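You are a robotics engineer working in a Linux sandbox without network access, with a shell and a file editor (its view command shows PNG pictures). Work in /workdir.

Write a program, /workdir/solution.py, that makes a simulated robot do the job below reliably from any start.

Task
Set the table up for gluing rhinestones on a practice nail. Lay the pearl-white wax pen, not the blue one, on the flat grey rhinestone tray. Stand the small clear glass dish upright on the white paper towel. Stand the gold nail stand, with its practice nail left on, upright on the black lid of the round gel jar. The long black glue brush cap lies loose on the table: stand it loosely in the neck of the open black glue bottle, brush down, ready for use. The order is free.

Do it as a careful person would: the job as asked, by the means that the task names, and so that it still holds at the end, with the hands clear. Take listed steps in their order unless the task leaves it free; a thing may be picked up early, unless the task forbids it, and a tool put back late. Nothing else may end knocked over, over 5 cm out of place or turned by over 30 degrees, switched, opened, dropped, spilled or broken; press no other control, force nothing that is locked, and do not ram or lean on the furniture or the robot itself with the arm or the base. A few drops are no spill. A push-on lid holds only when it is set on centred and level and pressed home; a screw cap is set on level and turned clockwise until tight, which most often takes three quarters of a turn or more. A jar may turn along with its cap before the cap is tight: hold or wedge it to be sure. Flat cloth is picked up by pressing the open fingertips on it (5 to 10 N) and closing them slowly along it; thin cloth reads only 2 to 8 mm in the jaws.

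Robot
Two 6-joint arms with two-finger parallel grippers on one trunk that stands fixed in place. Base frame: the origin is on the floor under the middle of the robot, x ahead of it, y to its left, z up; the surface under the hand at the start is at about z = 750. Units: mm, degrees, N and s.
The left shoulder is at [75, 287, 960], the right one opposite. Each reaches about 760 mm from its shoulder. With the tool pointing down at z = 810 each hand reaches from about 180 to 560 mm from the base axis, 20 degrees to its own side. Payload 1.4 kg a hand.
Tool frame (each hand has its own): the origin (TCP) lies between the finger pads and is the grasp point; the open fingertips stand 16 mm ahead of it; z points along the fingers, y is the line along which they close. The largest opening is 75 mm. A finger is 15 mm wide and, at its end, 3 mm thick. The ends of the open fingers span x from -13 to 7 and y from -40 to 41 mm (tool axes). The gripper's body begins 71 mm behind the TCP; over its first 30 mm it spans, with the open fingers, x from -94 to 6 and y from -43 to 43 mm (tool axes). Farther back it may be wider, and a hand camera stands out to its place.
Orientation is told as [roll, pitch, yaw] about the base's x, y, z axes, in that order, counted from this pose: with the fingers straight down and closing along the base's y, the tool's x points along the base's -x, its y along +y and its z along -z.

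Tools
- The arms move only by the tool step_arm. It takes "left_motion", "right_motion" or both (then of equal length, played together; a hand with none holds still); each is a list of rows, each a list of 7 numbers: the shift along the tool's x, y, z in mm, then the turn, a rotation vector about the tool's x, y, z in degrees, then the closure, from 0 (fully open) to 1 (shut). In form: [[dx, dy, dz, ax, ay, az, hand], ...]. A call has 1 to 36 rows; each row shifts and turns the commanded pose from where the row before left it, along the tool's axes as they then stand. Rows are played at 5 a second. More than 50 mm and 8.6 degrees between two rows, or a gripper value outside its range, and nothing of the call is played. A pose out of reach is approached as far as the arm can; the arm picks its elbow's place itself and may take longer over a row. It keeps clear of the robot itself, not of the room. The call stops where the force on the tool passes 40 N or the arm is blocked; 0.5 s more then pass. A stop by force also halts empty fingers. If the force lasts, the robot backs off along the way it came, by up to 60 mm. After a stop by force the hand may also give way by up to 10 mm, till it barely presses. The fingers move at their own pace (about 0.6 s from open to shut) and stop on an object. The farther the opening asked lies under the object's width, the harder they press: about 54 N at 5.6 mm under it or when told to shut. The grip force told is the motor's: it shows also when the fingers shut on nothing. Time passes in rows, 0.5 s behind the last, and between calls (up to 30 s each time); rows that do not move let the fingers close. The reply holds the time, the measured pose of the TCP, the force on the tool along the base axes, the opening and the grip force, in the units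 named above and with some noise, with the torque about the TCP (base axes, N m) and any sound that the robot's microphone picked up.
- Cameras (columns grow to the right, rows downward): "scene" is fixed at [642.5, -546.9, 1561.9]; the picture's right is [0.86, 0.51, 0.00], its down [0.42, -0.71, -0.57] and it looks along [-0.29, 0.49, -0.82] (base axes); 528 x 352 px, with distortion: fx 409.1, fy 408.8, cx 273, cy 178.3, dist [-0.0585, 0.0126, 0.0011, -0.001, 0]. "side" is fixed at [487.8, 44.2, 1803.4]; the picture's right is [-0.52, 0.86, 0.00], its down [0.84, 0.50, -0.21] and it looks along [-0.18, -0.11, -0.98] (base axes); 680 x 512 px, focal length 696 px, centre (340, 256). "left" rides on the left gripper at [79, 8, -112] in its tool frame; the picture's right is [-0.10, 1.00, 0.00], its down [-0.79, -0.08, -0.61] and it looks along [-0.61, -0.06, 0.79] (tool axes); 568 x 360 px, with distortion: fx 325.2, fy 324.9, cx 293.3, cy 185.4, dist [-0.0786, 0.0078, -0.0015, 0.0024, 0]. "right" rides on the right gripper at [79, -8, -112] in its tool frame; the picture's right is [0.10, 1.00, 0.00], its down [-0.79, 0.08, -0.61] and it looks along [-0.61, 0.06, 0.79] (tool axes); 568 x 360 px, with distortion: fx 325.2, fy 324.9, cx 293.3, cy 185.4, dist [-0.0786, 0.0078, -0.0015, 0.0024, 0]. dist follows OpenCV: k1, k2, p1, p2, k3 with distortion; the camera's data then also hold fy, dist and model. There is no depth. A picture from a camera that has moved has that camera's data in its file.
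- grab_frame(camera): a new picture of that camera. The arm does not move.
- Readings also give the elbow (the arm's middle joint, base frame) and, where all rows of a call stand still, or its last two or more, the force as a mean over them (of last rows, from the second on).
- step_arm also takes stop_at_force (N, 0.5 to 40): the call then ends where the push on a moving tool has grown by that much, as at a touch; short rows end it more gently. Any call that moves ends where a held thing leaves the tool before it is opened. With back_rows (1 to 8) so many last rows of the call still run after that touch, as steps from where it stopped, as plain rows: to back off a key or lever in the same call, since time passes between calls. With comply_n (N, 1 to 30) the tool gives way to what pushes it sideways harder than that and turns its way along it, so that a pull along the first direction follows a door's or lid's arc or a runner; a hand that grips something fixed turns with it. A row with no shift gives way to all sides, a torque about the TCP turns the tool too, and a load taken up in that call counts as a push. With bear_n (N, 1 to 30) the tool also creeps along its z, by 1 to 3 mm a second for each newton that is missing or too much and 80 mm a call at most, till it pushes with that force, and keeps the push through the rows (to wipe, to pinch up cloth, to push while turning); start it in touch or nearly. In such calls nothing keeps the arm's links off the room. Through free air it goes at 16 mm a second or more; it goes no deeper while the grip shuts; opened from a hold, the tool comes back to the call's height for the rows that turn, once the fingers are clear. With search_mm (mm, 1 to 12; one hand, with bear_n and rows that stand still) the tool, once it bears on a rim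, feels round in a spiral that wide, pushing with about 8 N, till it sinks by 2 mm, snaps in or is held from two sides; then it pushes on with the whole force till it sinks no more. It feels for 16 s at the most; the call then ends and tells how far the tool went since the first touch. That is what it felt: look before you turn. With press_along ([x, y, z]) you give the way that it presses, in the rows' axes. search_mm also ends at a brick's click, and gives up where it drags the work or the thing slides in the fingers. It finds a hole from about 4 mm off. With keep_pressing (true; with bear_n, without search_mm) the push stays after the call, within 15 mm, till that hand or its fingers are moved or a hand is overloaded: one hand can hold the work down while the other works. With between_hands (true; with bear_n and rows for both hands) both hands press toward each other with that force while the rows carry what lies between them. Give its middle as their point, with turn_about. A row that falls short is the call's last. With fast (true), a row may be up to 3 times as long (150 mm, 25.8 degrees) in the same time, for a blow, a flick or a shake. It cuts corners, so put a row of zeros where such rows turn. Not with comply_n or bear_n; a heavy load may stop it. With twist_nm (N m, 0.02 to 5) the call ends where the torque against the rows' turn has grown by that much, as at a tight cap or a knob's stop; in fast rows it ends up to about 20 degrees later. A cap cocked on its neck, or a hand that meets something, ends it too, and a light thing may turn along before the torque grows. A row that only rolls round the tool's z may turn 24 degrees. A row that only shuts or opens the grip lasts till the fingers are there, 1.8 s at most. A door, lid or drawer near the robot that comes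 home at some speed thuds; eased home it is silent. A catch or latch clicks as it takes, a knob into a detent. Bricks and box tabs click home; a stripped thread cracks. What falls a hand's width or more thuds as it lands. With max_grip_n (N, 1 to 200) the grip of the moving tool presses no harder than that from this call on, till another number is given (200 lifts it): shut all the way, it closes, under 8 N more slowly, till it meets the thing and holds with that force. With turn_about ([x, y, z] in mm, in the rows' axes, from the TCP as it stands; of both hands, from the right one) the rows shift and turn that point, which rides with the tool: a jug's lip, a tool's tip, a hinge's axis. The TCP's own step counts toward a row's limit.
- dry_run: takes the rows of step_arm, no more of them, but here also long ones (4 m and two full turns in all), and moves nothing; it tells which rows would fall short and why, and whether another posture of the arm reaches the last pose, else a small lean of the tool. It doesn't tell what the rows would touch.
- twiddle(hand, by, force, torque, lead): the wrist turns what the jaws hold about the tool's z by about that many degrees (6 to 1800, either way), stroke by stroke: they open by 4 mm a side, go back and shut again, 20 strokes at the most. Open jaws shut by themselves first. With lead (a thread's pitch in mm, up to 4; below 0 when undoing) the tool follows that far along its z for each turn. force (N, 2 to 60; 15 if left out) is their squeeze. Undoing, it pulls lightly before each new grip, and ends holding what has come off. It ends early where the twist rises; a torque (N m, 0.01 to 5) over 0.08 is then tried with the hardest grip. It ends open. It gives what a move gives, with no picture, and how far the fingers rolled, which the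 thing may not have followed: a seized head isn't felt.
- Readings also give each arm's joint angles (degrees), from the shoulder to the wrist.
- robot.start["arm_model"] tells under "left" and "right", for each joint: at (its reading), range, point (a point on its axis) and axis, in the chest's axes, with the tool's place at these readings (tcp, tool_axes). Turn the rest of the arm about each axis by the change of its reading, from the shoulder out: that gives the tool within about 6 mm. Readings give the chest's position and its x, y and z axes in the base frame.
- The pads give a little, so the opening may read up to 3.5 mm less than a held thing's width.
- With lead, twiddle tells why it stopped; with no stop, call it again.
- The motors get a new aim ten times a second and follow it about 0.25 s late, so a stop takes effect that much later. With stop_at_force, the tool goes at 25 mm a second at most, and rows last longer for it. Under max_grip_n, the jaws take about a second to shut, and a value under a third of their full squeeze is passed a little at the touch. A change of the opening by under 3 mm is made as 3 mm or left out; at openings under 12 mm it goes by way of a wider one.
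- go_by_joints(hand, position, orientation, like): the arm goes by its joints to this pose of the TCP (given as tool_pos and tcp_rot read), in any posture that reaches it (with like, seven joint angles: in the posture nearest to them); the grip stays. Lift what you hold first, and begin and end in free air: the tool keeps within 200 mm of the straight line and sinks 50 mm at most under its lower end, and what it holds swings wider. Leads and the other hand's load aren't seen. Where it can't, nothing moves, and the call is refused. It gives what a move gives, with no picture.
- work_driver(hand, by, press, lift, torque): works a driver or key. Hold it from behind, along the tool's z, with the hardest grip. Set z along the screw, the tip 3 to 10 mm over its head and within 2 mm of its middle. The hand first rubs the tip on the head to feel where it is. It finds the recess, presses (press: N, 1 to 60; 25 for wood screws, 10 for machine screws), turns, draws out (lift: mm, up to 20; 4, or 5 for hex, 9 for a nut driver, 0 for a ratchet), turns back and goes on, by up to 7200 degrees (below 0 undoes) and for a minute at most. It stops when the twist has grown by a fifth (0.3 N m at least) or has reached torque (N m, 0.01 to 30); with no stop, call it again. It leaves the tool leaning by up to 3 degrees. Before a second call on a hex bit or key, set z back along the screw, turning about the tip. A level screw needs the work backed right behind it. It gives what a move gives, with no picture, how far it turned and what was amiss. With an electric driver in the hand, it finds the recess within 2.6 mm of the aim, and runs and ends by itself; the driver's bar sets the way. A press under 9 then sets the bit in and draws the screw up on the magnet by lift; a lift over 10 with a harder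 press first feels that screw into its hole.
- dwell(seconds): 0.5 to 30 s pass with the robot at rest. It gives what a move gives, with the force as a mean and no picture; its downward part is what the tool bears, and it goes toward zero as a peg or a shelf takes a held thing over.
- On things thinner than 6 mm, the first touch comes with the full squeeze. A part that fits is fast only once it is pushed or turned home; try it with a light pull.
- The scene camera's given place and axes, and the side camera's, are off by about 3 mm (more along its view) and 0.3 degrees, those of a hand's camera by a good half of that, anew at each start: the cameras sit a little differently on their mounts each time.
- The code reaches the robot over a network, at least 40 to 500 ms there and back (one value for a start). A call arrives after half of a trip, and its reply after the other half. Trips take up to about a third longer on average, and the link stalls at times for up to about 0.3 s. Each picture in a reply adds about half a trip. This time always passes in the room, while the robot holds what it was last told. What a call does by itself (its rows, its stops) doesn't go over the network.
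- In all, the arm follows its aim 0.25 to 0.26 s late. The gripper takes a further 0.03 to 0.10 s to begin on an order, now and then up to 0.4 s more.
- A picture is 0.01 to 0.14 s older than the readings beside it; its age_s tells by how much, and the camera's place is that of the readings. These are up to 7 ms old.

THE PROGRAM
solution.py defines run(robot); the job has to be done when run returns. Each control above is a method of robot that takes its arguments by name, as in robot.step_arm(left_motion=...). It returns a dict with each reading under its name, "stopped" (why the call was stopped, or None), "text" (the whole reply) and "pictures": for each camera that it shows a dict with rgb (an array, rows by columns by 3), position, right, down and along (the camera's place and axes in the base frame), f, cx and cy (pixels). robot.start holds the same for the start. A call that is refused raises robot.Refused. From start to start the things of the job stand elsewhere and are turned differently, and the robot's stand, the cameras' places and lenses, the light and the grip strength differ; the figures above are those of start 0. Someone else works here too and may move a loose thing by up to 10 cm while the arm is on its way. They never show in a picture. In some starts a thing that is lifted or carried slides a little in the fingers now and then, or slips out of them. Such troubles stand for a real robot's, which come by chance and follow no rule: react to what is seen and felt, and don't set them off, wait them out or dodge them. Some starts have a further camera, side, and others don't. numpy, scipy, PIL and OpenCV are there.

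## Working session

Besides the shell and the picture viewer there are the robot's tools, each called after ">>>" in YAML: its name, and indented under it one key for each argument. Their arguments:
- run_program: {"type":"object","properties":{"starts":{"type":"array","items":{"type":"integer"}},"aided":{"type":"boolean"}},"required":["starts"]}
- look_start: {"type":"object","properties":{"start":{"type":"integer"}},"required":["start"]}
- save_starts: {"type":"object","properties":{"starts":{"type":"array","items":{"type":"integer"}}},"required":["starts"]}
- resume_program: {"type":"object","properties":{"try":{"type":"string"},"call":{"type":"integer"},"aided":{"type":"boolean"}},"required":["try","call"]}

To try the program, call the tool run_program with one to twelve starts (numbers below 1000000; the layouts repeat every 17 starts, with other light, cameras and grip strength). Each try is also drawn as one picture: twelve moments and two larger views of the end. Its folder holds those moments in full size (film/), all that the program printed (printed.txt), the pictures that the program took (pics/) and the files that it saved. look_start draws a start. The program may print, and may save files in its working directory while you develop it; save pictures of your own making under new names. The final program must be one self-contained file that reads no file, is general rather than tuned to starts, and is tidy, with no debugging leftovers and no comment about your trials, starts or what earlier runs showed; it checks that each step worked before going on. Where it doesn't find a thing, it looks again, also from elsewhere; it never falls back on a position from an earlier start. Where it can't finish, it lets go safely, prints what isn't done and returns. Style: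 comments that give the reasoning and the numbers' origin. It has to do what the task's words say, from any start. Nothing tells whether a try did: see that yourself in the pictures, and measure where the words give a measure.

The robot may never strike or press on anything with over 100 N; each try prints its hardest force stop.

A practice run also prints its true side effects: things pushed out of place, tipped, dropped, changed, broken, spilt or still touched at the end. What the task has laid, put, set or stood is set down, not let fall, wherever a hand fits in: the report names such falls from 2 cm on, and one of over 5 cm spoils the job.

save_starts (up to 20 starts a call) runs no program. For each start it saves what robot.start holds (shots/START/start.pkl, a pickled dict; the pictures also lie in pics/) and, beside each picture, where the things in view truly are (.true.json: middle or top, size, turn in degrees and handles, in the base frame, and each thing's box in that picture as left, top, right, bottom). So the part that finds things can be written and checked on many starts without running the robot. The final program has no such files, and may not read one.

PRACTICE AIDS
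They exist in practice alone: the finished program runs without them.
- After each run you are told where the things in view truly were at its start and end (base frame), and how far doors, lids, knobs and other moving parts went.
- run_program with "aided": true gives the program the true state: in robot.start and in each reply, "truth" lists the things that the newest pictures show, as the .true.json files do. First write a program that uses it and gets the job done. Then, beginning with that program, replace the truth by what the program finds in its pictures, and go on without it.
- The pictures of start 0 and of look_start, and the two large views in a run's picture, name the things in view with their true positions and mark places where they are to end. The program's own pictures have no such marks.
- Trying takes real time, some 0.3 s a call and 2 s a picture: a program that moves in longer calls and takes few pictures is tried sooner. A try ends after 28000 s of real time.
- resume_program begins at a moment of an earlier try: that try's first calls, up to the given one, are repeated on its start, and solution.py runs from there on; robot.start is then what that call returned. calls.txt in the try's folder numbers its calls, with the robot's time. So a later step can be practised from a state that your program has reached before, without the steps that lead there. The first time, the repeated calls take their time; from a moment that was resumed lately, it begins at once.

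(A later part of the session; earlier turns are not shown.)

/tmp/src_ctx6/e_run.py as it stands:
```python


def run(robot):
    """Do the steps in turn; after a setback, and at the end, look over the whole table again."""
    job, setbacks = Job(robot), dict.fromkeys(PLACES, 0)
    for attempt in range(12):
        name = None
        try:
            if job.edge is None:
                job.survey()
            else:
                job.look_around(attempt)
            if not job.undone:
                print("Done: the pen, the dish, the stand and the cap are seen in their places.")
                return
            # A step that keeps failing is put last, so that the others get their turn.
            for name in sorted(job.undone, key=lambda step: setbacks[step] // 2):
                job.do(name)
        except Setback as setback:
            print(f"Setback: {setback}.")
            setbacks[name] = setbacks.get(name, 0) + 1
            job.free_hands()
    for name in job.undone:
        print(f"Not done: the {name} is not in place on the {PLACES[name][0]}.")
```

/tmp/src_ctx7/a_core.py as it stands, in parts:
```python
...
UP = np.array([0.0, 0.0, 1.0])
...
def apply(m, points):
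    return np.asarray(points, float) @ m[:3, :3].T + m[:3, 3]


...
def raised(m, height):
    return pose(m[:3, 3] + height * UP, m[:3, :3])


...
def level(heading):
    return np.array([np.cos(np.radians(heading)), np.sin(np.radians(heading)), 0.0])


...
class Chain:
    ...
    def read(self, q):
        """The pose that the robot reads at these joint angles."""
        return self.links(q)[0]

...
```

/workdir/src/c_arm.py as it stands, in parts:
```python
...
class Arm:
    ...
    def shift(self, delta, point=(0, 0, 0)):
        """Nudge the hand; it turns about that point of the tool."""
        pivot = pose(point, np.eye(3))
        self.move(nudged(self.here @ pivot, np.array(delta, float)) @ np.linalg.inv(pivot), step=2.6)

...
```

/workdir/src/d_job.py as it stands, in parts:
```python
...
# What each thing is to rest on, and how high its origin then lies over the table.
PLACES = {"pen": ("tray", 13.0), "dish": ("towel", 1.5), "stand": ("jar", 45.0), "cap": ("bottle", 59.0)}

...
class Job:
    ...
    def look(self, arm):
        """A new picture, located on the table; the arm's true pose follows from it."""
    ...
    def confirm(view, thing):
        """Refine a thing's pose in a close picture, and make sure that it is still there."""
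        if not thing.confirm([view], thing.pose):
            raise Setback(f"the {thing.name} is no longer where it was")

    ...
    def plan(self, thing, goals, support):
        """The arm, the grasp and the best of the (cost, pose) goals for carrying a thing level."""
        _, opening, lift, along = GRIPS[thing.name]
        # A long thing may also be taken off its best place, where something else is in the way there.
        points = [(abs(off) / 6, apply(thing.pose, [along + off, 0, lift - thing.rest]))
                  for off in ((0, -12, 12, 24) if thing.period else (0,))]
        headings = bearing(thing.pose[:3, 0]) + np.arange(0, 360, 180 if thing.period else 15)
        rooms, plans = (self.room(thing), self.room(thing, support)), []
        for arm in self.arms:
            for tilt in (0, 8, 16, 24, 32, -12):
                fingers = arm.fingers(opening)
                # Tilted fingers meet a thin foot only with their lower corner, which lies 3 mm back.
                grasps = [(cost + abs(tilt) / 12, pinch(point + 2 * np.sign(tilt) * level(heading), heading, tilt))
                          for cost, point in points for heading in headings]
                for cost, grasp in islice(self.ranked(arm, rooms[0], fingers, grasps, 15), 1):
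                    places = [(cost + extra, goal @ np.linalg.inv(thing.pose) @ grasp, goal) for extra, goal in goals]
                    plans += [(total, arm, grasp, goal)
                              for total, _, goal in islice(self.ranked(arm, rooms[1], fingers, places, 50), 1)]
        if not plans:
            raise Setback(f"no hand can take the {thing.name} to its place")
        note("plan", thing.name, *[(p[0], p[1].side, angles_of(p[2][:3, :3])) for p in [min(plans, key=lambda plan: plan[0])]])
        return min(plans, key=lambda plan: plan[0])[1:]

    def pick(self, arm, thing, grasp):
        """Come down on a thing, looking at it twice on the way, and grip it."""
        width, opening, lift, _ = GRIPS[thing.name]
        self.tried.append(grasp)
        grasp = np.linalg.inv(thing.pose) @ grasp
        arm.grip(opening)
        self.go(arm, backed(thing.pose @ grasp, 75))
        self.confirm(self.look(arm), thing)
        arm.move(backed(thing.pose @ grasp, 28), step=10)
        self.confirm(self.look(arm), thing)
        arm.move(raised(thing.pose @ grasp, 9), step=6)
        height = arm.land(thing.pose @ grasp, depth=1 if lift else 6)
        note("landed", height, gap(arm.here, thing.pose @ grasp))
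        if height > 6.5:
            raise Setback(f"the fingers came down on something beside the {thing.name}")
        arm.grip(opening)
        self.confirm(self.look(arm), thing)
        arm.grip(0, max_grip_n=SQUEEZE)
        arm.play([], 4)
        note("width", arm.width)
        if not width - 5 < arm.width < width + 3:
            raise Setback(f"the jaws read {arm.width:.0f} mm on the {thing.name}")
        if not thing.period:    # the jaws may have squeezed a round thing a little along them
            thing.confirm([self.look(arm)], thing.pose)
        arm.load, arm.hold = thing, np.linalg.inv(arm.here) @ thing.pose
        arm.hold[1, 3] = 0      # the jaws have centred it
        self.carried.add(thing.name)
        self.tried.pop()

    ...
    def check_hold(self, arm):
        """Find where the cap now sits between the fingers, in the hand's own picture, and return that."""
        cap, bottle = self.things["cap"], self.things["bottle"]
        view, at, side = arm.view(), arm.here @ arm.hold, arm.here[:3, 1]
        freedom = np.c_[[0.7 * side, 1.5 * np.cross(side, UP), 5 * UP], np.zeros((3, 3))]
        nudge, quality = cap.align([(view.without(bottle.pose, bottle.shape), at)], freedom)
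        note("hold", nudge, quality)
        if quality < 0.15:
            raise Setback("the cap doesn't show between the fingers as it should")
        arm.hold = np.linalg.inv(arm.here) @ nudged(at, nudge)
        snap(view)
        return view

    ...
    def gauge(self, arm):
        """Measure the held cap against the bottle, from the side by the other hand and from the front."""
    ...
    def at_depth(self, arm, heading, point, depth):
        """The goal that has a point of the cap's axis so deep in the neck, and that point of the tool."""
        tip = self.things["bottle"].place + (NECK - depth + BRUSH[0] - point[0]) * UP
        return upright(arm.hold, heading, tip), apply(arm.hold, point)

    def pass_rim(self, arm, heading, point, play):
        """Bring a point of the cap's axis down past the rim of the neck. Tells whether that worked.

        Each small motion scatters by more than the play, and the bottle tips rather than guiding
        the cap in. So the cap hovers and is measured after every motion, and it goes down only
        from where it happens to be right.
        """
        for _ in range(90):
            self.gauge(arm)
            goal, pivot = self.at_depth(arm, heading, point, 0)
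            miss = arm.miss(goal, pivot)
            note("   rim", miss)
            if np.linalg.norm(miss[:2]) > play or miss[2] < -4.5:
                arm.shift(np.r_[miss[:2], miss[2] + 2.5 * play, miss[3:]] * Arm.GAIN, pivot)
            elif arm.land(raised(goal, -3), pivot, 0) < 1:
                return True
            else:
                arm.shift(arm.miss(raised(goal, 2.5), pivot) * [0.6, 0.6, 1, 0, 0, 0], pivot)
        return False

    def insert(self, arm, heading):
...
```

```bash
cd /workdir; cat src/c_arm.py src/e_run.py; cat dev/e9.py dev/harness.py
```

```text
# ---------------------------------------------------------------------------------------------
# Moving one arm. Goals are true poses; the commands are the readings that go with them.
# ---------------------------------------------------------------------------------------------

class Setback(Exception):
    """A step didn't go as planned; the message tells what was seen or felt."""


def camera_pose(picture):
    axes = np.transpose([picture["right"], picture["down"], picture["along"]])
    return pose(picture["position"], Rotation.from_matrix(axes).as_matrix())


class Arm:
    WIDEST = 75.0                                       # largest opening of the gripper
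    TRUNK = skin([RAIL] + HOUSING, 7.0)
    FINGER = skin(FINGER, 4.0)
    SLACK = np.array([0.1, 0.7, 0.25, 0.2, 0.1, 0.25])  # how far each joint trails its command, measured
    GAIN = np.array([0.6, 0.6, 0.7, 0.3, 0.3, 0.3])     # share of a miss that one correction takes up

    def __init__(self, robot, side):
        self.robot, self.side, self.outward = robot, side, 1 if side == "left" else -1
        self.chain = Chain(robot.start, side)
        self.q, self.opening, self.drift = self.chain.home, self.WIDEST, np.zeros(6)
        self.load = self.hold = None        # the thing in the hand, and its pose in the tool's frame
        self.other = None                   # the other arm, whose readings come with each reply
        self.take(robot.start)
        self.aim = self.q                   # the joint angles that are commanded
        self.sag = np.zeros(6)              # the part of each joint's lag that is the same both ways
        self.mount = np.linalg.inv(self.chain.read(self.q)) @ camera_pose(robot.start["pictures"][side])

    def take(self, reply):
        rot = Rotation.from_euler("xyz", reply[self.side + "_tcp_rot"], degrees=True).as_matrix() @ DOWN
        near = np.array(reply[self.side + "_joint angles"])[JOINTS]
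        self.q = self.chain.solve(pose(reply[self.side + "_tool_pos"], rot), near, self.chain.read, False)[0]
        self.width = reply[self.side + "_width"]

    def true(self, q):
        return nudged(self.chain.true(q), self.drift)

    @property
    def here(self):
        return self.true(self.q)

    @property
    def empty(self):
        return self.width < 4       # the thinnest load, the pen, reads 9 mm

    def fingers(self, opening):
        return np.concatenate([(self.FINGER + [0, opening / 2, 0]) * [1, side, 1] for side in (-1, 1)])

    @property
    def hand(self):
        return np.r_[self.TRUNK, self.fingers(self.width)]

    def view(self):
        picture = self.robot.grab_frame(camera=self.side)["pictures"][self.side]
        return View(picture, self.side, self.q, self.width, self.mount, self.here)

    def stance(self, m):
        """A pose as position, heading, tilt and roll, the heading within half a turn of the arm's."""
        heading, tilt, roll = angles_of(m[:3, :3])
        azimuth = bearing(m[:3, 3] - self.chain.points[0])
        return np.r_[m[:3, 3], azimuth + wrap(heading - azimuth), tilt, roll]

    def guess(self, goal):
        """Joint angles near enough to the goal for the solver to start from."""
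        azimuth = bearing(goal[:3, 3] - self.chain.points[0])
        twist = wrap(angles_of(goal[:3, :3])[0] - azimuth)
        return np.array([self.outward * -azimuth, 20, 95, 50, 90, self.outward * twist])

    def reaches(self, goal, spare, elbow=0):
        """Whether the arm reaches goal with so many degrees to spare in each joint, and the elbow so bent.

        The stops act on the true angles and the robot's own check on the read ones, so both are tried.
        """
        low, high = self.chain.low + spare, self.chain.high - spare
        solutions = (self.chain.solve(goal, self.guess(goal), model) for model in (self.chain.read, self.chain.true))
        return all(miss < 0.5 and q[2] > elbow and np.all((low <= q) & (q <= high)) for q, miss in solutions)

    def way(self, start, goal, step):
        """Evenly spaced poses from start (left out) to goal, a step or a fifth of it in degrees apart."""
        a, b = self.stance(start), self.stance(goal)
        count = int(max(np.linalg.norm((b - a)[:3]) / step, np.abs(b - a)[3:].sum() / (step / 5))) + 1
        return [pose(s[:3], attitude(*s[3:])) for s in np.linspace(a, b, count + 1)[1:]]

    def play(self, aims, rest=2, **options):
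        """Command these joint angles row by row, then rest for so many rows."""
        rows, sent = [], self.aim
        aims = aims + [aims[-1] if aims else self.aim] * rest
        for aim in aims:
            step = np.linalg.inv(self.chain.read(self.aim)) @ self.chain.read(aim)
            rows.append([*map(float, np.r_[step[:3, 3], turn_of(step[:3, :3])]), 1 - self.opening / self.WIDEST])
            self.aim = aim
        for first in range(0, len(rows), 36):
            try:
                reply = self.robot.step_arm(**{self.side + "_motion": rows[first:first + 36]}, **options)
            except self.robot.Refused as refusal:
                self.aim = sent
                raise Setback(f"a motion of the {self.side} arm was refused: {refusal}") from None
            sent = aims[min(first + 36, len(aims)) - 1]
            self.take(reply)
            self.other.take(reply)
            if reply["stopped"] or "out of reach" in reply["text"]:
                self.aim = self.q
                raise Setback(f"the {self.side} arm was stopped: {reply['stopped'] or 'out of reach'}")
            if self.load and self.empty:
                self.aim = sent
                raise Setback(f"the {self.load.name} has slipped out of the fingers")

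    def move(self, *goals, step=32.0, rest=2):
        """Go through the goals in straight lines, or as near to them as the arm reaches.

        Each joint's command is given the lead that overcomes its friction, built up quickly where
        the joint turns round. The lead is capped, so a blocked hand presses with a few newtons only.
        """
        aims, start, q = [], self.q, self.q
        lead = np.clip(self.aim - self.q - self.sag, -self.SLACK - 0.9, self.SLACK + 0.9)
        for goal in goals:
            end = self.chain.read(self.chain.solve(goal, self.guess(goal), self.true)[0])
            for m in self.way(self.chain.read(q), end, step):
                change = self.chain.solve(m, q, self.chain.read)[0] - q
                lead = lead + change * np.clip((self.SLACK - np.sign(change) * lead) / (abs(change) + 1e-9), -0.2, 2)
                q = q + change
                aims.append(q + lead + self.sag)
        self.play(aims, rest)
        # A joint that has slid up to the end of the move shows its true lag.
        slid = (np.sign(change) * (self.q - start) > 0.12) & (rest > 1)
        lag = self.aim - self.q - np.sign(change) * self.SLACK
        self.sag = np.clip(self.sag + 0.3 * slid * (lag - self.sag), -1.5, 1.5)

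    def shift(self, delta, point=(0, 0, 0)):
        """Nudge the hand; it turns about that point of the tool."""
        pivot = pose(point, np.eye(3))
        self.move(nudged(self.here @ pivot, np.array(delta, float)) @ np.linalg.inv(pivot), step=2.6)

    def miss(self, goal, point=(0, 0, 0)):
        pivot = pose(point, np.eye(3))
        return gap(goal @ pivot, self.here @ pivot)

    def land(self, goal, point=(0, 0, 0), depth=6.0):
        """Sink toward goal until the hand or its load rests on something; tell how far above goal.

        The force reading is too rough for a touch, but the joints give 2 mm for each newton: the
        hand rests where three steps of 2.5 mm have hardly moved it.
        """
        heights = [np.inf] * 3 + [-self.miss(goal, point)[2]]
        while heights[-4] - heights[-1] > 1.5 and heights[-1] > -depth:
            step = self.miss(goal, point) * self.GAIN
            step[2] = -2.5
            self.shift(step, point)
            heights.append(-self.miss(goal, point)[2])
            note("   land", heights[-1], self.miss(goal, point))
        return heights[-1]

    def grip(self, opening, **options):
        """Work the jaws. That shakes the joints loose, so first drop the lead, or the hand would jump."""
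        self.play([self.q], 1)
        self.opening = opening
        self.play([], 3, **options)


# ---------------------------------------------------------------------------------------------
# Keeping clear of what stands on the table.
# ---------------------------------------------------------------------------------------------

def near_edge(views):
    """The x of the table's edge toward the robot: from there on, a third of each row is wood."""
    wood = sum(view.flatten(view.wood().astype(np.float32), 4.0) > 0.9 for view in views)
    return AREA[0, 0] + 4.0 * np.argmax((wood > 2).mean(1) > 0.3)


def clutter(views, things, edge):
    """Points that fill whatever else stands on the table: the space that no view sees wood through."""
    pitch, masks = 4.0, []
    for view in views:
        known = view.clear
        for thing in things:
            known = known & (cv2.dilate(thing.outline(view, thing.pose), np.ones((9, 9))) == 0)
        masks.append(np.where(known, view.wood() & (likeness(view, "wood") > 0.5), np.nan).astype(np.float32))
    levels, standing, top = np.arange(2, 90, 6), True, 0
    for height in levels:
        flat = np.array([view.flatten(mask, pitch, TABLE + height, np.nan) for view, mask in zip(views, masks)])
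        wood, seen = (flat > 0.9).sum(0), np.isfinite(flat).sum(0)
        solid = (wood <= seen / 8) & (seen > 1)
        solid[:int((edge + 16 - AREA[0, 0]) / pitch)] = False
        standing &= solid       # higher up, what stands on nothing is only space that no view saw
        top = np.where(standing | (solid & (height < 30)), height, top)
    # Specks, and blots that only hug one of the things, are deep shadows.
    count, blots = cv2.connectedComponents(np.uint8(top > 0))
    outlines = cKDTree(np.concatenate([apply(thing.pose, thing.skin)[:, :2] for thing in things] + [[[0, 0]]]))
    apart = outlines.query(AREA[0] + pitch * np.dstack(np.indices(top.shape)))[0] > 14
    top[np.bincount(blots[apart], minlength=count)[blots] < 4] = 0
    # The polish bottles' copper caps pass for wood, so all that is 32 mm high may be as tall as they are.
    top[cv2.dilate(np.uint8(top >= 32), np.ones((2, 2))) > 0] = levels[-1]
    cells = np.argwhere(top[..., None] >= levels)
    return np.c_[AREA[0] + pitch * cells[:, :2], TABLE + levels[cells[:, 2]]]


class Room:
    """Tells how far a hand stays from the obstacles."""

    AMPLE = 30.0    # more room than this makes no difference
    # The front of the robot's own stand as dry_run reveals it, and 15 mm for the readings' error.
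    STAND = skin([box((120, 180), (-248, 248), (TABLE, 861))], 8.0)

    def __init__(self, points):
        points = np.r_[points, self.STAND]
        self.tree, self.top = cKDTree(points), points[:, 2].max()

    def distance(self, points):
        points = points[points[:, 2] < self.top + self.AMPLE]
        return self.tree.query(points, distance_upper_bound=self.AMPLE)[0].min(initial=self.AMPLE)

    def clearance(self, tool, tips):
        """The room round the hand; tips are the points of its fingers and its load, which may touch the table."""
        trunk = apply(tool, Arm.TRUNK)
        return min(self.distance(np.r_[trunk, apply(tool, tips)]), trunk[:, 2].min() - TABLE)


def run(robot):
    """Look over the table, do one open step, and so on; each look checks all the steps before it."""
    job, tries = Job(robot), dict.fromkeys(PLACES, 0)
    for count in range(len(PLACES) * TRIES + 3):
        try:
            if job.edge is None:
                job.survey()
            else:
                job.look_around(count)
            # A step that has failed twice waits, so that the others get their turn.
            steps = sorted((name for name in job.undone if tries[name] < TRIES), key=lambda name: tries[name] // 2)
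            if not steps:
                break
            tries[steps[0]] += 1
            job.do(steps[0])
        except Setback as setback:
            print(f"Setback: {setback}.")
            job.free_hands()
    for name, (support, _) in PLACES.items():
        if name in job.undone:
            print(f"Not done: the {name} isn't seen on the {support}.")
        else:
            print(f"Done: the {name} is on the {support}.")
def experiment(robot, keep):
    _run(robot)


# ===== development harness =====
import pickle, time, traceback
np.set_printoptions(precision=1, suppress=True, linewidth=190, sign=' ', floatmode='fixed')
LOG = []; SNAPS = []; NOTES = []
def note(*a):
    NOTES.append(f"[{len(LOG)}|{len(SNAPS)}] " + ' '.join(f"{x:.2f}" if isinstance(x, float) else str(x) for x in a))
def snap(view, **more):
    job = KEEP.get('job')
    SNAPS.append(dict({k: (v.copy() if k == 'clear' else v) for k, v in vars(view).items() if k != 'cache'}, call=len(LOG), truth=dict(KEEP['robot'].truth),
                      poses={n: t.pose for n, t in job.things.items()}, arms={a.side: (a.here, a.width, a.load and a.load.name, None if a.hold is None else a.hold.copy()) for a in job.arms}, **more))
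KEEP = {}
class Proxy:
    def __init__(s, robot): s._r = robot; s.start = robot.start; s.Refused = robot.Refused; s.truth = {}; s.note(robot.start)
    def note(s, r):
        for t in r.get('truth') or []: s.truth[t['name']] = t
    def __getattr__(s, name):
        def call(**kw):
            r = getattr(s._r, name)(**kw); LOG.append((name, kw, {k: v for k, v in r.items() if k != 'pictures'})); s.note(r)
            if r.get('stopped'): note('STOPPED', r['stopped'])
            return r
        return call
_Job = Job
class Job(_Job):
    def __init__(s, robot): KEEP['job'] = s; _Job.__init__(s, robot)
_run = globals().get('run')
def run(robot):
    robot = KEEP['robot'] = Proxy(robot); t = time.time(); keep = {}
    try: experiment(robot, keep)
    except Exception: traceback.print_exc(file=__import__('sys').stdout)
    finally:
        print('real', round(time.time() - t), 'cpu', round(time.process_time()), 'calls', len(LOG))
        open('notes.txt', 'w').write('\n'.join(NOTES) + '\n')
        job = KEEP['job']
        survey = [{k: v for k, v in vars(w).items() if k != 'cache'} for w in job.table.views] if job.table else []
        pickle.dump(dict(start=robot.start, log=LOG, truth=robot.truth, snaps=SNAPS, survey=survey, clutter=job.clutter,
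                         errors={a.side: a.chain.error for a in job.arms}, **keep), open('log.pkl', 'wb'))
```

```bash
cd /workdir; cat src/b_things.py
```

```text
# ---------------------------------------------------------------------------------------------
# Colours. They are judged against the wood nearby, which takes out the light and the camera's cast.
# ---------------------------------------------------------------------------------------------

def tones(view):
    """Log brightness, blueness and greenness of each pixel, less those of the wood around it."""
    r, g, b = cv2.split(np.log(cv2.GaussianBlur(view.rgb.astype(np.float32), (0, 0), 0.6) + 6))
    wood = cv2.erode(view.wood().astype(np.float32), np.ones((5, 5)))
    tone = np.dstack([g, b - r, g - (r + b) / 2, np.ones_like(g)])
    around = cv2.resize(tone * wood[..., None], None, fx=1 / 8, fy=1 / 8, interpolation=cv2.INTER_AREA)
    around = cv2.GaussianBlur(around, (0, 0), 4) + 0.01 * around.mean((0, 1)) + 1e-9
    return cv2.split(tone[..., :3] - cv2.resize(around[..., :3] / around[..., 3:], g.shape[::-1]))


def likeness(view, colour):
    """How much each pixel is of that colour, 0 to 1; NaN where the hand is in the way.

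    Each limit lies half way between the wood (0, 0, 0) and the thing as measured in pictures:
    white (0.5, 0.45, 0), grey (0.2, 0.5, -0.05), black (-1.3, 0.4, -0.05), the glossy lid
    (-0.5, 0.55, -0.05), gold (0.3, -0.2, 0.15). The pink cushion has a greenness under -0.15.
    """
    if not view.cache:
        bright, blue, green = tones(view)

        def over(value, limit, softness):
            return 0.5 + 0.5 * np.tanh((value - limit) / softness)

        neutral = over(blue, 0.18, 0.1) * over(green, -0.13, 0.04)
        glare = over(view.rgb[..., 1].astype(np.float32), 238, 6)      # clipped, so brighter than it reads
        ridge = cv2.morphologyEx(bright + blue / 2, cv2.MORPH_TOPHAT, np.ones((11, 11)))
        images = {"pale": neutral * over(bright, -0.3, 0.15),
                  "white": neutral * np.maximum(over(bright - blue, -0.2, 0.2), glare),
                  "grey": neutral * over(bright, -0.4, 0.15) * over(blue - bright, 0.1, 0.15) * (1 - glare),
                  "streak": over(ridge, 0.12, 0.07) * over(blue, 0.08, 0.08),
                  "black": over(-bright, 0.6, 0.25),
                  "dark": np.maximum(over(-bright, 0.7, 0.2), over(blue, 0.25, 0.1) * over(-bright, 0.15, 0.15)),
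                  "gold": over(green, 0.06, 0.04),
                  "wood": over(-abs(blue), -0.17, 0.05) * over(-abs(green), -0.05, 0.02) * over(bright, -0.8, 0.2)}
        view.cache = {name: np.where(view.clear, image, np.nan).astype(np.float16) for name, image in images.items()}
    return view.cache[colour].astype(np.float32)


# ---------------------------------------------------------------------------------------------
# The things of the job: convex pieces, each with its colour (None: too changeable to be of use).
# ---------------------------------------------------------------------------------------------

def lathe(colour, *profile, lying=False):
    """A round body through (place along the axis, radius) pairs; the axis is z, or x if it lies."""
    around = np.linspace(0, 2 * np.pi, 24, endpoint=False)
    rings = [np.c_[r * np.cos(around), r * np.sin(around), np.full(24, s)] for s, r in profile]
    return [(colour, np.roll(np.r_[a, b], int(lying), 1)) for a, b in zip(rings, rings[1:])]


def slab(colour, length, width, height):
    return [(colour, box((-0.5, 0.5), (-0.5, 0.5), (0, 1)) * [length, width, height])]


def stencil(pieces, project, shape, colour):
    """A mask of where pieces of that colour (or all of them) show; later pieces cover earlier ones."""
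    mask = np.zeros(shape, np.uint8)
    for own, points in pieces:
        hull = cv2.convexHull(np.clip(project(points) * 16, -1e6, 1e6).astype(np.int32))
        cv2.fillConvexPoly(mask, hull, int(colour in (own, "all")), shift=4)
    return mask


class Thing:
    """A thing's shape and its pose as last seen."""

    def __init__(self, name, pieces, heights, limit, period=None, rest=0.0):
        self.name, self.pieces, self.pose, self.seen = name, pieces, None, False
        self.heights = heights      # of the cross-sections by which it is searched for
        self.limit = limit          # quality of fit between its own and that of what looks most like it
        self.period = period        # the turn on the table after which it looks the same; None if round
        self.rest = rest            # height of its origin over what it rests on
        self.shape = [points for _, points in pieces]
        self.points, self.skin = np.concatenate(self.shape), skin(self.shape, 3.0)
        self.colours = sorted({colour for colour, _ in pieces if colour})

    @property
    def place(self):
        return self.pose[:3, 3]

    def resting(self, x, y, yaw):
        return pose([x, y, TABLE + self.rest], turn([0, 0, yaw]))

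    def outline(self, view, at):
        """A mask of the pixels that it covers at that pose."""
        return stencil(self.pieces, lambda p: view.project(apply(at, p)), view.clear.shape, "all")

    def candidates(self, views, near, count=3):
        """The likeliest poses on the table, each with the share of bare wood around it.

        The thing's cross-sections are slid over the views' fused top view at their heights.
        """
        pitch, size = 2.0, 101
        layers = []
        for height in self.heights:
            cut = [(c, p) for c, p in self.pieces if p[:, 2].min() <= height - self.rest <= p[:, 2].max()]
            layers += [(cut, c, fuse(views, c, pitch, TABLE + height)) for c in {c for c, _ in cut if c}]
        wood = np.minimum(3 * fuse(views, "wood", pitch, TABLE), 1)     # few views see behind a thing
        best, best_yaw, best_free = np.full((3, *wood.shape), -9.0)
        for yaw in np.arange(0, self.period or 1, 4):
            def drawn(pieces, colour="all", margin=0):
                axes = turn([0, 0, yaw])[[1, 0]].T / pitch
                mask = stencil(pieces, lambda p: p @ axes + size // 2, (size, size), colour)
                return cv2.dilate(mask, np.ones((2 * margin + 1,) * 2)).astype(np.float32)

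            score, ring = 0, drawn(self.pieces, margin=5) - drawn(self.pieces, margin=1)
            free = cv2.filter2D(wood, -1, ring / ring.sum(), borderType=cv2.BORDER_CONSTANT)
            free = cv2.dilate(free, np.ones((21, 21)))      # so that the table's edge doesn't push the peak
            for cut, colour, top in layers:
                inside, ring = drawn(cut, colour), drawn(cut, colour, 4) * (1 - drawn(cut, margin=1))
                score += cv2.filter2D(top, -1, inside / inside.sum() - ring / ring.sum()) * free ** 2
            better = score > best
            best[better], best_yaw[better], best_free[better] = score[better], yaw, free[better]
        places = AREA[0] + pitch * np.dstack(np.indices(best.shape))
        likely = plausible(places, near)
        best *= likely
        found = []
        for _ in range(count):
            cell = np.unravel_index(best.argmax(), best.shape)
            found.append((self.resting(*places[cell], best_yaw[cell]), best_free[cell] * likely[cell]))
            best[np.linalg.norm(places - places[cell], axis=2) < max(25, np.ptp(self.points[:, 0]) / 2)] = -9
        return found

    def best_views(self, views, at):
        """The four views that show most of the thing at that pose from nearby."""
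        def remoteness(view):
            shown = np.nan_to_num(sample(view.clear.astype(np.float32), view.project(apply(at, self.points)))).mean()
            return np.linalg.norm(view.eye - at[:3, 3]) / (shown + 0.01) ** 2

        return sorted(views, key=remoteness)[:4]

    def fit(self, views, start):
        """The pose, slid level from start, at which its outline best covers its colours, and how well it does."""
        freedom = np.eye(6)[[0, 1, 5] if self.period else [0, 1]]
        fine, windows = 3, []       # masks are drawn three times as fine as the picture
        for view in self.best_views(views, start):
            shown = view.project(apply(start, self.points))
            scale = view.lens[0, 0] / np.linalg.norm(start[:3, 3] - view.eye)       # pixels a mm
            low = np.maximum(shown.min(0) - 12 * scale, 0)
            high = np.minimum(shown.max(0) + 12 * scale, view.clear.shape[::-1])
            if (high - low).min() > 4:
                grid = np.dstack(np.meshgrid(*(np.arange(a, b, 1 / fine) for a, b in zip(low, high))))
                windows += [(view, low, scale, colour, sample(likeness(view, colour), grid)) for colour in self.colours]
        votes = [np.nan_to_num(image - 0.5) for *_, image in windows]

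        def masks(at, only=None):
            for view, low, _, colour, image in windows:
                yield stencil(self.pieces, lambda p: (view.project(apply(at, p)) - low) * fine,
                              image.shape, only or colour)

        def cost(x):
            at = nudged(start, x @ freedom)
            return 20 * x @ x - sum(cv2.mean(v, m)[0] * cv2.countNonZero(m) for v, m in zip(votes, masks(at)))

        x = np.zeros(len(freedom))
        for stride in (2.5, 0.7):
            options = {"initial_simplex": x + stride * np.eye(len(x) + 1, len(x), -1), "xatol": 0.08, "fatol": np.inf}
            x = minimize(cost, x, method="Nelder-Mead", options=options).x
        best = nudged(start, x @ freedom)
        # The quality is how much more of the colour there is on the thing than in a 4 mm band round it.
        on, off = {colour: [] for colour in self.colours}, {colour: [] for colour in self.colours}
        for (_, _, scale, colour, image), mask, body in zip(windows, masks(best), masks(best, "all")):
            band = cv2.distanceTransform(1 - mask, cv2.DIST_L2, 3) < 4 * scale * fine
            on[colour].append(image[(mask > 0) & np.isfinite(image)])
            off[colour].append(image[band & (body == 0) & np.isfinite(image)])

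        def share(values):
            values = np.concatenate(values + [[]])
            return values.sum() / (len(values) + 20 * fine ** 2)

        contrasts = [share(on[colour]) - share(off[colour]) for colour in self.colours]
        contrasts = np.maximum(contrasts, max(0, *contrasts) / 10)      # the lamp's sheen may drown a pale part
        return best, np.prod(contrasts) ** (1 / len(contrasts))

    def edges(self, view, at, freedom):
        """For points all round the outline: how much of an edge the picture shows at each step of a
        quarter pixel across it, and by how many steps each of the nudges moves the point."""
        fine, shown = 4, view.project(apply(at, self.skin))
        shown = np.clip(shown, -50, np.add(view.clear.shape[::-1], 50))
        low = shown.min(0) - 8
        shape = (fine * (np.ptp(shown, axis=0) + 16)).astype(int)[::-1]
        body, black = (stencil(self.pieces, lambda p: (view.project(apply(at, p)) - low) * fine, shape, colour)
                       for colour in ("all", "black"))
        body[0, 0] = 1      # so that there is a contour even where the thing is out of sight
        contour = max(cv2.findContours(body, cv2.RETR_EXTERNAL, cv2.CHAIN_APPROX_NONE)[0], key=len)[:, 0]
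        outward = unit((np.roll(contour, -6, 0) - np.roll(contour, 6, 0))[::fine] @ [[0, 1], [-1, 0]])
        contour = contour[::fine]
        pixels = low + contour / fine
        image = np.where(view.clear[..., None], view.rgb, np.nan).astype(np.float32)
        across = sample(image, pixels[:, None] + outward[:, None] * np.arange(-163, 164)[:, None] / fine)
        rise = across[:, 6:] - across[:, :-6]
        # A black part is darker than what is behind it; the pale stem may be lighter or darker.
        black = black[contour[:, 1], contour[:, 0], None] > 0
        edge = np.where(black, np.maximum(rise.mean(2), 0), abs(rise).mean(2))
        edge /= cv2.dilate(np.nan_to_num(edge), np.ones((1, 21))) + 12      # a clear edge now counts about 1
        edge /= 1 + black * (across[:, :-6].mean(2) / (0.8 * np.nanmedian(image))) ** 4
        seen, edge = np.isfinite(edge[:, 160]), np.nan_to_num(edge - 0.15)  # grain and noise give 0.15
        anchors = self.skin[cKDTree(shown).query(pixels)[1]]
        moved = np.array([view.project(apply(nudged(at, 0.1 * nudge), anchors)) for nudge in freedom])
        return edge, 10 * fine * ((moved - view.project(apply(at, anchors))) * outward).sum(2).T, seen

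    def align(self, sightings, freedom):
        """The nudge that best lays the outline on the pictures' edges, and the share of it that it finds.

        Each sighting is a view and the pose that the thing should have in it. The rows of freedom
        are likely sizes of the nudge. Unlike fit, this doesn't rely on wood behind the thing.
        """
        edge, moves, seen = map(np.concatenate, zip(*(self.edges(view, at, freedom) for view, at in sightings)))
        random, rows = np.random.default_rng(0), np.arange(len(edge))
        mean, spread = np.zeros(len(freedom)), np.eye(len(freedom))
        for _ in range(20):         # draw many nudges, and close in on the best of them
            tries = random.multivariate_normal(mean, spread, 1500)
            found = edge[rows, np.clip(tries @ moves.T + 160.5, 0, 320).astype(int)]
            best = np.argsort(2 * (tries ** 2).sum(1) - found.sum(1))[:50]
            mean, spread = tries[best].mean(0), 1.5 * np.cov(tries[best].T)
        return mean @ freedom, found[best[0]].sum() / (seen.sum() + 10)

    def confirm(self, views, start):
        """Refine the pose from start, if the thing still shows there. Tells whether it does."""
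        found, quality = self.fit(views, start)
        note("confirm", self.name, gap(found, start), quality)
        still = quality > 0.18 and np.linalg.norm(gap(found, start)[:3]) < 8    # bare table gives under 0.1
        self.pose = found if still else self.pose
        return still

    def find(self, views, taken):
        """Look for the thing on the table: where it was, or else anywhere but at the places taken by others."""
        if self.seen and self.confirm(views, self.resting(*self.place[:2], bearing(self.pose[:3, 0]))):
            return
        best, near, self.seen = self.limit, self.place if self.seen else None, False
        for start, free in self.candidates(views, near):
            found, quality = self.fit(views, start)
            note("  candidate", self.name, found[:2, 3], quality * free)
            if quality * free > best and all(np.linalg.norm((found[:3, 3] - place)[:2]) > 18 for place in taken):
                best, self.pose, self.seen = quality * free, found, True


class Glass(Thing):
    """A clear thing. The lamp's sheen on the wood can drown its tint, so its edges count most."""

    def fit(self, views, start):
        found, tint = super().fit(views, start)
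        nudge, edges = self.align([(view, found) for view in self.best_views(views, found)], 3 * np.eye(6)[:2])
        return nudged(found, nudge), (tint + 2 * edges) / 3

    def ripple(self, views, at, ground):
        """How many times rougher the pictures are within its outline than on the plain ground around it."""
        ratios = []
        for view in self.best_views(views, at):
            shade = np.log(view.rgb.min(2) + 6.0)       # the least overexposed of the three colours
            rough = abs(cv2.GaussianBlur(shade, (0, 0), 1.2) - cv2.GaussianBlur(shade, (0, 0), 2.5))
            plain = cv2.erode(ground.outline(view, ground.pose) * view.clear, np.ones((17, 17))) > 0
            own = self.outline(view, at)
            inside, outside = rough[plain & (own > 0)], rough[plain & (cv2.dilate(own, np.ones((15, 15))) == 0)]
            if min(len(inside), len(outside)) > 100:
                ratios.append(inside.mean() / (np.median(outside) + 0.0005))
        return np.median(ratios) if ratios else 0.0


def plausible(places, near):
    """A weight for finding a thing there: within 100 mm of where it was, or else in front of the robot."""
    middle, reach = ([380, 0], 420) if near is None else (near[:2], 125)
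    return np.minimum(1, reach / (np.linalg.norm(places - middle, axis=-1) + 1)) ** 2


def fuse(views, colour, pitch, height):
    """The views' mean likeness to the colour on a level plane, near views counting most."""
    total, weight = 0, 0.05
    for view in views:
        flat = view.flatten(likeness(view, colour), pitch, height, np.nan)
        x, y = (AREA[0, k] + pitch * np.arange(flat.shape[k]) - view.eye[k] for k in (0, 1))
        near = np.isfinite(flat) * 300 ** 2 / (np.add.outer(x * x, y * y) + (view.eye[2] - height) ** 2)
        total, weight = total + np.nan_to_num(flat) * near, weight + near
    return (total / weight).astype(np.float32)


def make_things():
    """Sizes are measured from close pictures; origins lie under the middle, or on the axis if it lies."""
    return [
        Thing("pen", lathe(None, (-72, 1), (-46, 5), (54, 5), lying=True)
              + lathe("white", (-42, 3.6), (42, 3.6), lying=True)
              + lathe("white", (54, 4.6), (72, 1), lying=True), [5], 0.38, 360, 5.0),
        Thing("tray", slab("grey", 89, 61, 8), [5], 0.4, 180),
        Glass("dish", lathe(None, (0, 18.5), (28, 20.8)) + lathe("streak", (27, 20.8), (28, 20.8))
              + lathe("pale", (27, 17.3), (28, 17.3)), [27.5], 0.25),
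        Thing("towel", slab("white", 120, 110, 1), [1], 0.42, 180),
        Thing("stand", lathe(None, (0, 16), (2.5, 16)) + lathe("gold", (2.5, 16), (6, 6))
              + lathe(None, (6, 4.5), (32, 4.5)) + lathe(None, (32, 9), (36, 9)), [4], 0.35),
        Thing("jar", lathe(None, (0, 26), (8, 30), (24, 30), (32, 25)) + lathe("dark", (32, 25.5), (45, 25.5)),
              [40], 0.29),
        Thing("cap", lathe("black", (47.5, 6.8), (46, 7.4), (0, 7.2), (-3.5, 7.7), (-7.2, 9), lying=True)
              + lathe("pale", (-7.2, 1.2), (-37, 1.2), (-47.5, 1.9), lying=True), [8.5], 0.35, 360, 8.5),
        Thing("bottle", lathe("black", (0, 12.4), (5, 12.7), (15, 9), (38, 10.8), (43, 9), (45, 5.8), (56.2, 5.8)),
              [4, 25, 42], 0.55),
    ]
```

```bash
cd /workdir; cp -r src /tmp/src_ctx8_start; python - <<'E'
import re
p='src/d_job.py'; s=open(p).read()
s=s.replace('''PLACES = {"pen": ("tray", 13.0), "dish": ("towel", 1.5), "stand": ("jar", 45.0), "cap": ("bottle", 59.0)}''',
'''PLACES = {"dish": ("towel", 1.5), "pen": ("tray", 13.0), "stand": ("jar", 45.0), "cap": ("bottle", 59.0)}''')
s=s.replace('''                    places = [(cost + extra, goal @ np.linalg.inv(thing.pose) @ grasp, goal) for extra, goal in goals]
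                    plans += [(total, arm, grasp, goal)
                              for total, _, goal in islice(self.ranked(arm, rooms[1], fingers, places, 50), 1)]
''','''                    hold = np.linalg.inv(grasp) @ thing.pose
                    places = [(cost + extra, goal @ np.linalg.inv(hold), goal) for extra, goal in goals]
                    ranked = self.ranked(arm, rooms[1], np.r_[fingers, apply(hold, thing.skin)], places, 50)
                    plans += [(total, arm, grasp, goal) for total, _, goal in islice(ranked, 1)]
''')
s=s.replace('''        if not thing.period:    # the jaws may have squeezed a round thing a little along them
            thing.confirm([self.look(arm)], thing.pose)
        arm.load, arm.hold = thing, np.linalg.inv(arm.here) @ thing.pose
        arm.hold[1, 3] = 0      # the jaws have centred it
''','''        # The jaws have centred it, and they may have squeezed a round thing a little along them as well.
        measured = not thing.period and thing.confirm([self.look(arm)], thing.pose)
        arm.load, arm.hold = thing, np.linalg.inv(arm.here) @ thing.pose
        arm.hold[1, 3] *= measured
''')
s=s.replace("freedom = np.c_[[0.7 * side, 1.5 * np.cross(side, UP), 5 * UP], np.zeros((3, 3))]","freedom = np.c_[[2 * side, 2 * np.cross(side, UP), 5 * UP], np.zeros((3, 3))]")
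s=s.replace('''        from where it happens to be right.
        """
        for _ in range(90):
            self.gauge(arm)
            goal, pivot = self.at_depth(arm, heading, point, 0)
            miss = arm.miss(goal, pivot)
''','''        from where it happens to be right. If it keeps meeting the rim even so, the measurement
        is biased, and the aim moves outward along a sunflower spiral, which covers the ground evenly.
        """
        touches = 0
        for _ in range(130):
            self.gauge(arm)
            goal, pivot = self.at_depth(arm, heading, point, 0)
            goal[:3, 3] += 0.35 * np.sqrt(max(touches - 2, 0)) * level(137.5 * touches)
            miss = arm.miss(goal, pivot)
''')
s=s.replace('''            else:
                arm.shift(arm.miss(raised(goal, 2.5), pivot) * [0.6, 0.6, 1, 0, 0, 0], pivot)
''','''            else:
                touches += 1
                arm.shift(arm.miss(raised(goal, 2.5), pivot) * [0.6, 0.6, 1, 0, 0, 0], pivot)
''')
open(p,'w').write(s)
E
diff -r /tmp/src_ctx8_start src; cat dev/rimstat.py; sed -n 1,120p src/a_core.py
```

```text
diff -r /tmp/src_ctx8_start/d_job.py src/d_job.py
15c15
< PLACES = {"pen": ("tray", 13.0), "dish": ("towel", 1.5), "stand": ("jar", 45.0), "cap": ("bottle", 59.0)}
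---
> PLACES = {"dish": ("towel", 1.5), "pen": ("tray", 13.0), "stand": ("jar", 45.0), "cap": ("bottle", 59.0)}
224,226c224,227
<                     places = [(cost + extra, goal @ np.linalg.inv(thing.pose) @ grasp, goal) for extra, goal in goals]
<                     plans += [(total, arm, grasp, goal)
<                               for total, _, goal in islice(self.ranked(arm, rooms[1], fingers, places, 50), 1)]
---
>                     hold = np.linalg.inv(grasp) @ thing.pose
>                     places = [(cost + extra, goal @ np.linalg.inv(hold), goal) for extra, goal in goals]
>                     ranked = self.ranked(arm, rooms[1], np.r_[fingers, apply(hold, thing.skin)], places, 50)
>                     plans += [(total, arm, grasp, goal) for total, _, goal in islice(ranked, 1)]
254,255c255,256
<         if not thing.period:    # the jaws may have squeezed a round thing a little along them
<             thing.confirm([self.look(arm)], thing.pose)
---
>         # The jaws have centred it, and they may have squeezed a round thing a little along them as well.
>         measured = not thing.period and thing.confirm([self.look(arm)], thing.pose)
257c258
<         arm.hold[1, 3] = 0      # the jaws have centred it
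---
>         arm.hold[1, 3] *= measured
354c355
<         freedom = np.c_[[0.7 * side, 1.5 * np.cross(side, UP), 5 * UP], np.zeros((3, 3))]
---
>         freedom = np.c_[[2 * side, 2 * np.cross(side, UP), 5 * UP], np.zeros((3, 3))]
411c412,413
<         from where it happens to be right.
---
>         from where it happens to be right. If it keeps meeting the rim even so, the measurement
>         is biased, and the aim moves outward along a sunflower spiral, which covers the ground evenly.
413c415,416
<         for _ in range(90):
---
>         touches = 0
>         for _ in range(130):
415a419
>             goal[:3, 3] += 0.35 * np.sqrt(max(touches - 2, 0)) * level(137.5 * touches)
422a427
>                 touches += 1
import re,glob,sys,numpy as np
for f in sum([sorted(glob.glob(g+'/notes.txt')) for g in sys.argv[1:]],[]):
    L=open(f).read().split('\n'); idx=[i for i,l in enumerate(L) if '] holder' in l]
    if not idx: continue
    S=L[idx[-1]:]; h=float(S[0].split()[-1]); side=S[0].split()[-2][0]; lo=re.search(r'\[\s*(\S+)\s+(\S+)',S[1].split('lookout')[1])
    seq=''.join('r' if '  rim' in l else 'l' if '   land ' in l else '' for l in S); seq=re.sub('l+','L',seq).lstrip('L')
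    H=[np.array(re.search(r'hold \[(.*)\]',l)[1].split(),float) for l in S if '] hold [' in l]; d=sum(H[:3]) if H else np.zeros(6); c,s=np.cos(np.radians(h)),np.sin(np.radians(h))
    G=[float(l.split(']')[2].split()[0]) for l in S if '] gauge' in l]
    print(f[5:8],f[14:-10],side,f'h{h:.0f} look{(float(lo[1])-h):.0f}/{float(lo[2]):.0f} fwd{d[0]*c+d[1]*s:.1f} side{-d[0]*s+d[1]*c:.1f} q{np.median(G):.2f}',[len(x) for x in seq.split('L') if x])
"""Set the table up for gluing rhinestones: pen on tray, dish on towel, stand on jar, brush cap in bottle.

The motors' readings are off by degrees, while the cap has under a millimetre of play. So all is
measured with the hand cameras: a survey maps the table's wood grain and calibrates both arms on it,
each later picture is located on that map, and the things are found by fitting their shapes to the
pictures. The soft joints tell when something touches down, as the hand then stops following.
"""
import copy
import heapq
from contextlib import suppress
from itertools import islice

import cv2
import numpy as np
from scipy.optimize import minimize
from scipy.spatial import ConvexHull, cKDTree
from scipy.spatial.transform import Rotation

TABLE = 750.0                       # height of the table top; defines the height of the world frame
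UP = np.array([0.0, 0.0, 1.0])
DOWN = np.diag([-1.0, 1.0, -1.0])   # tool axes with the fingers straight down, closing along y


# ---------------------------------------------------------------------------------------------
# Geometry. A pose is a 4 x 4 matrix; lengths are in mm and angles in degrees.
# ---------------------------------------------------------------------------------------------

def unit(v):
    return v / (np.linalg.norm(v, axis=-1, keepdims=True) + 1e-12)


def turn(rotvec):
    return cv2.Rodrigues(np.radians(np.asarray(rotvec, float)))[0]


def turn_of(rot):
    return Rotation.from_matrix(rot).as_rotvec(degrees=True)


def pose(position, rot):
    m = np.eye(4)
    m[:3, :3], m[:3, 3] = rot, position
    return m


def apply(m, points):
    return np.asarray(points, float) @ m[:3, :3].T + m[:3, 3]


def nudged(m, delta):
    """The pose shifted by delta[:3] and turned about its own origin by delta[3:] (world axes)."""
    return pose(m[:3, 3] + delta[:3], turn(delta[3:]) @ m[:3, :3])


def raised(m, height):
    return pose(m[:3, 3] + height * UP, m[:3, :3])


def backed(m, distance):
    """The tool pose drawn back along the fingers."""
    return pose(m[:3, 3] - distance * m[:3, 2], m[:3, :3])


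def gap(a, b):
    """The nudge that takes pose b to pose a."""
    return np.r_[a[:3, 3] - b[:3, 3], turn_of(a[:3, :3] @ b[:3, :3].T)]


def attitude(heading, tilt=0.0, roll=0.0):
    """Tool axes for a hand that faces `heading`, its fingers tilted that way from straight down."""
    return turn([0, 0, heading]) @ turn([0, -tilt, 0]) @ turn([roll, 0, 0]) @ DOWN


def angles_of(rot):
    """The heading, tilt and roll of these tool axes."""
    return Rotation.from_matrix(rot @ DOWN).as_euler("ZYX", degrees=True) * [1, -1, 1]


def level(heading):
    return np.array([np.cos(np.radians(heading)), np.sin(np.radians(heading)), 0.0])


def bearing(v):
    return np.degrees(np.arctan2(v[1], v[0]))


def wrap(angle, period=360.0):
    return (angle + period / 2) % period - period / 2


def box(xs, ys, zs):
    return np.array([[x, y, z] for x in xs for y in ys for z in zs], float)


def skin(pieces, pitch):
    """Points about a pitch apart all over the surface of convex pieces."""
    points = []
    for piece in pieces:
        for a, b, c in piece[ConvexHull(piece).simplices]:
            count = int(np.linalg.norm([b - a, c - b, a - c], axis=1).max() / pitch) + 1
            i, j = np.divide(np.tril_indices(count + 1), count)
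            points.append(a + np.outer(i, b - a) + np.outer(j, c - b))
    points = np.concatenate(points)
    return points[np.unique((points / pitch).round(), axis=0, return_index=True)[1]]


# ---------------------------------------------------------------------------------------------
# Kinematics, and the difference between what the motors read and where the hand truly is.
# ---------------------------------------------------------------------------------------------

JOINTS = [0, 1, 3, 4, 5, 6]         # the third of the seven readings is a dummy


class Chain:
    """One arm's kinematics from the robot's own model, with an error model learnt in the run."""

    # The errors: joint zeros, base shift, tool shift, base tilt, tool turn and joint gains (degrees
    # per 100 degrees). The wrist carries most of the manual's 2 to 6 degrees, and the base shift
    # goes with it. The means are the arms' sag, from calibrating them against the table.
    MEAN = np.r_[0, 0.7, 0, 0, 0, 0, 0, 0, -3, 0, 0, -2, 0, -1.15, 0, 0, 0, -0.5, 0, -0.5, -1, -0.9, 0]
```

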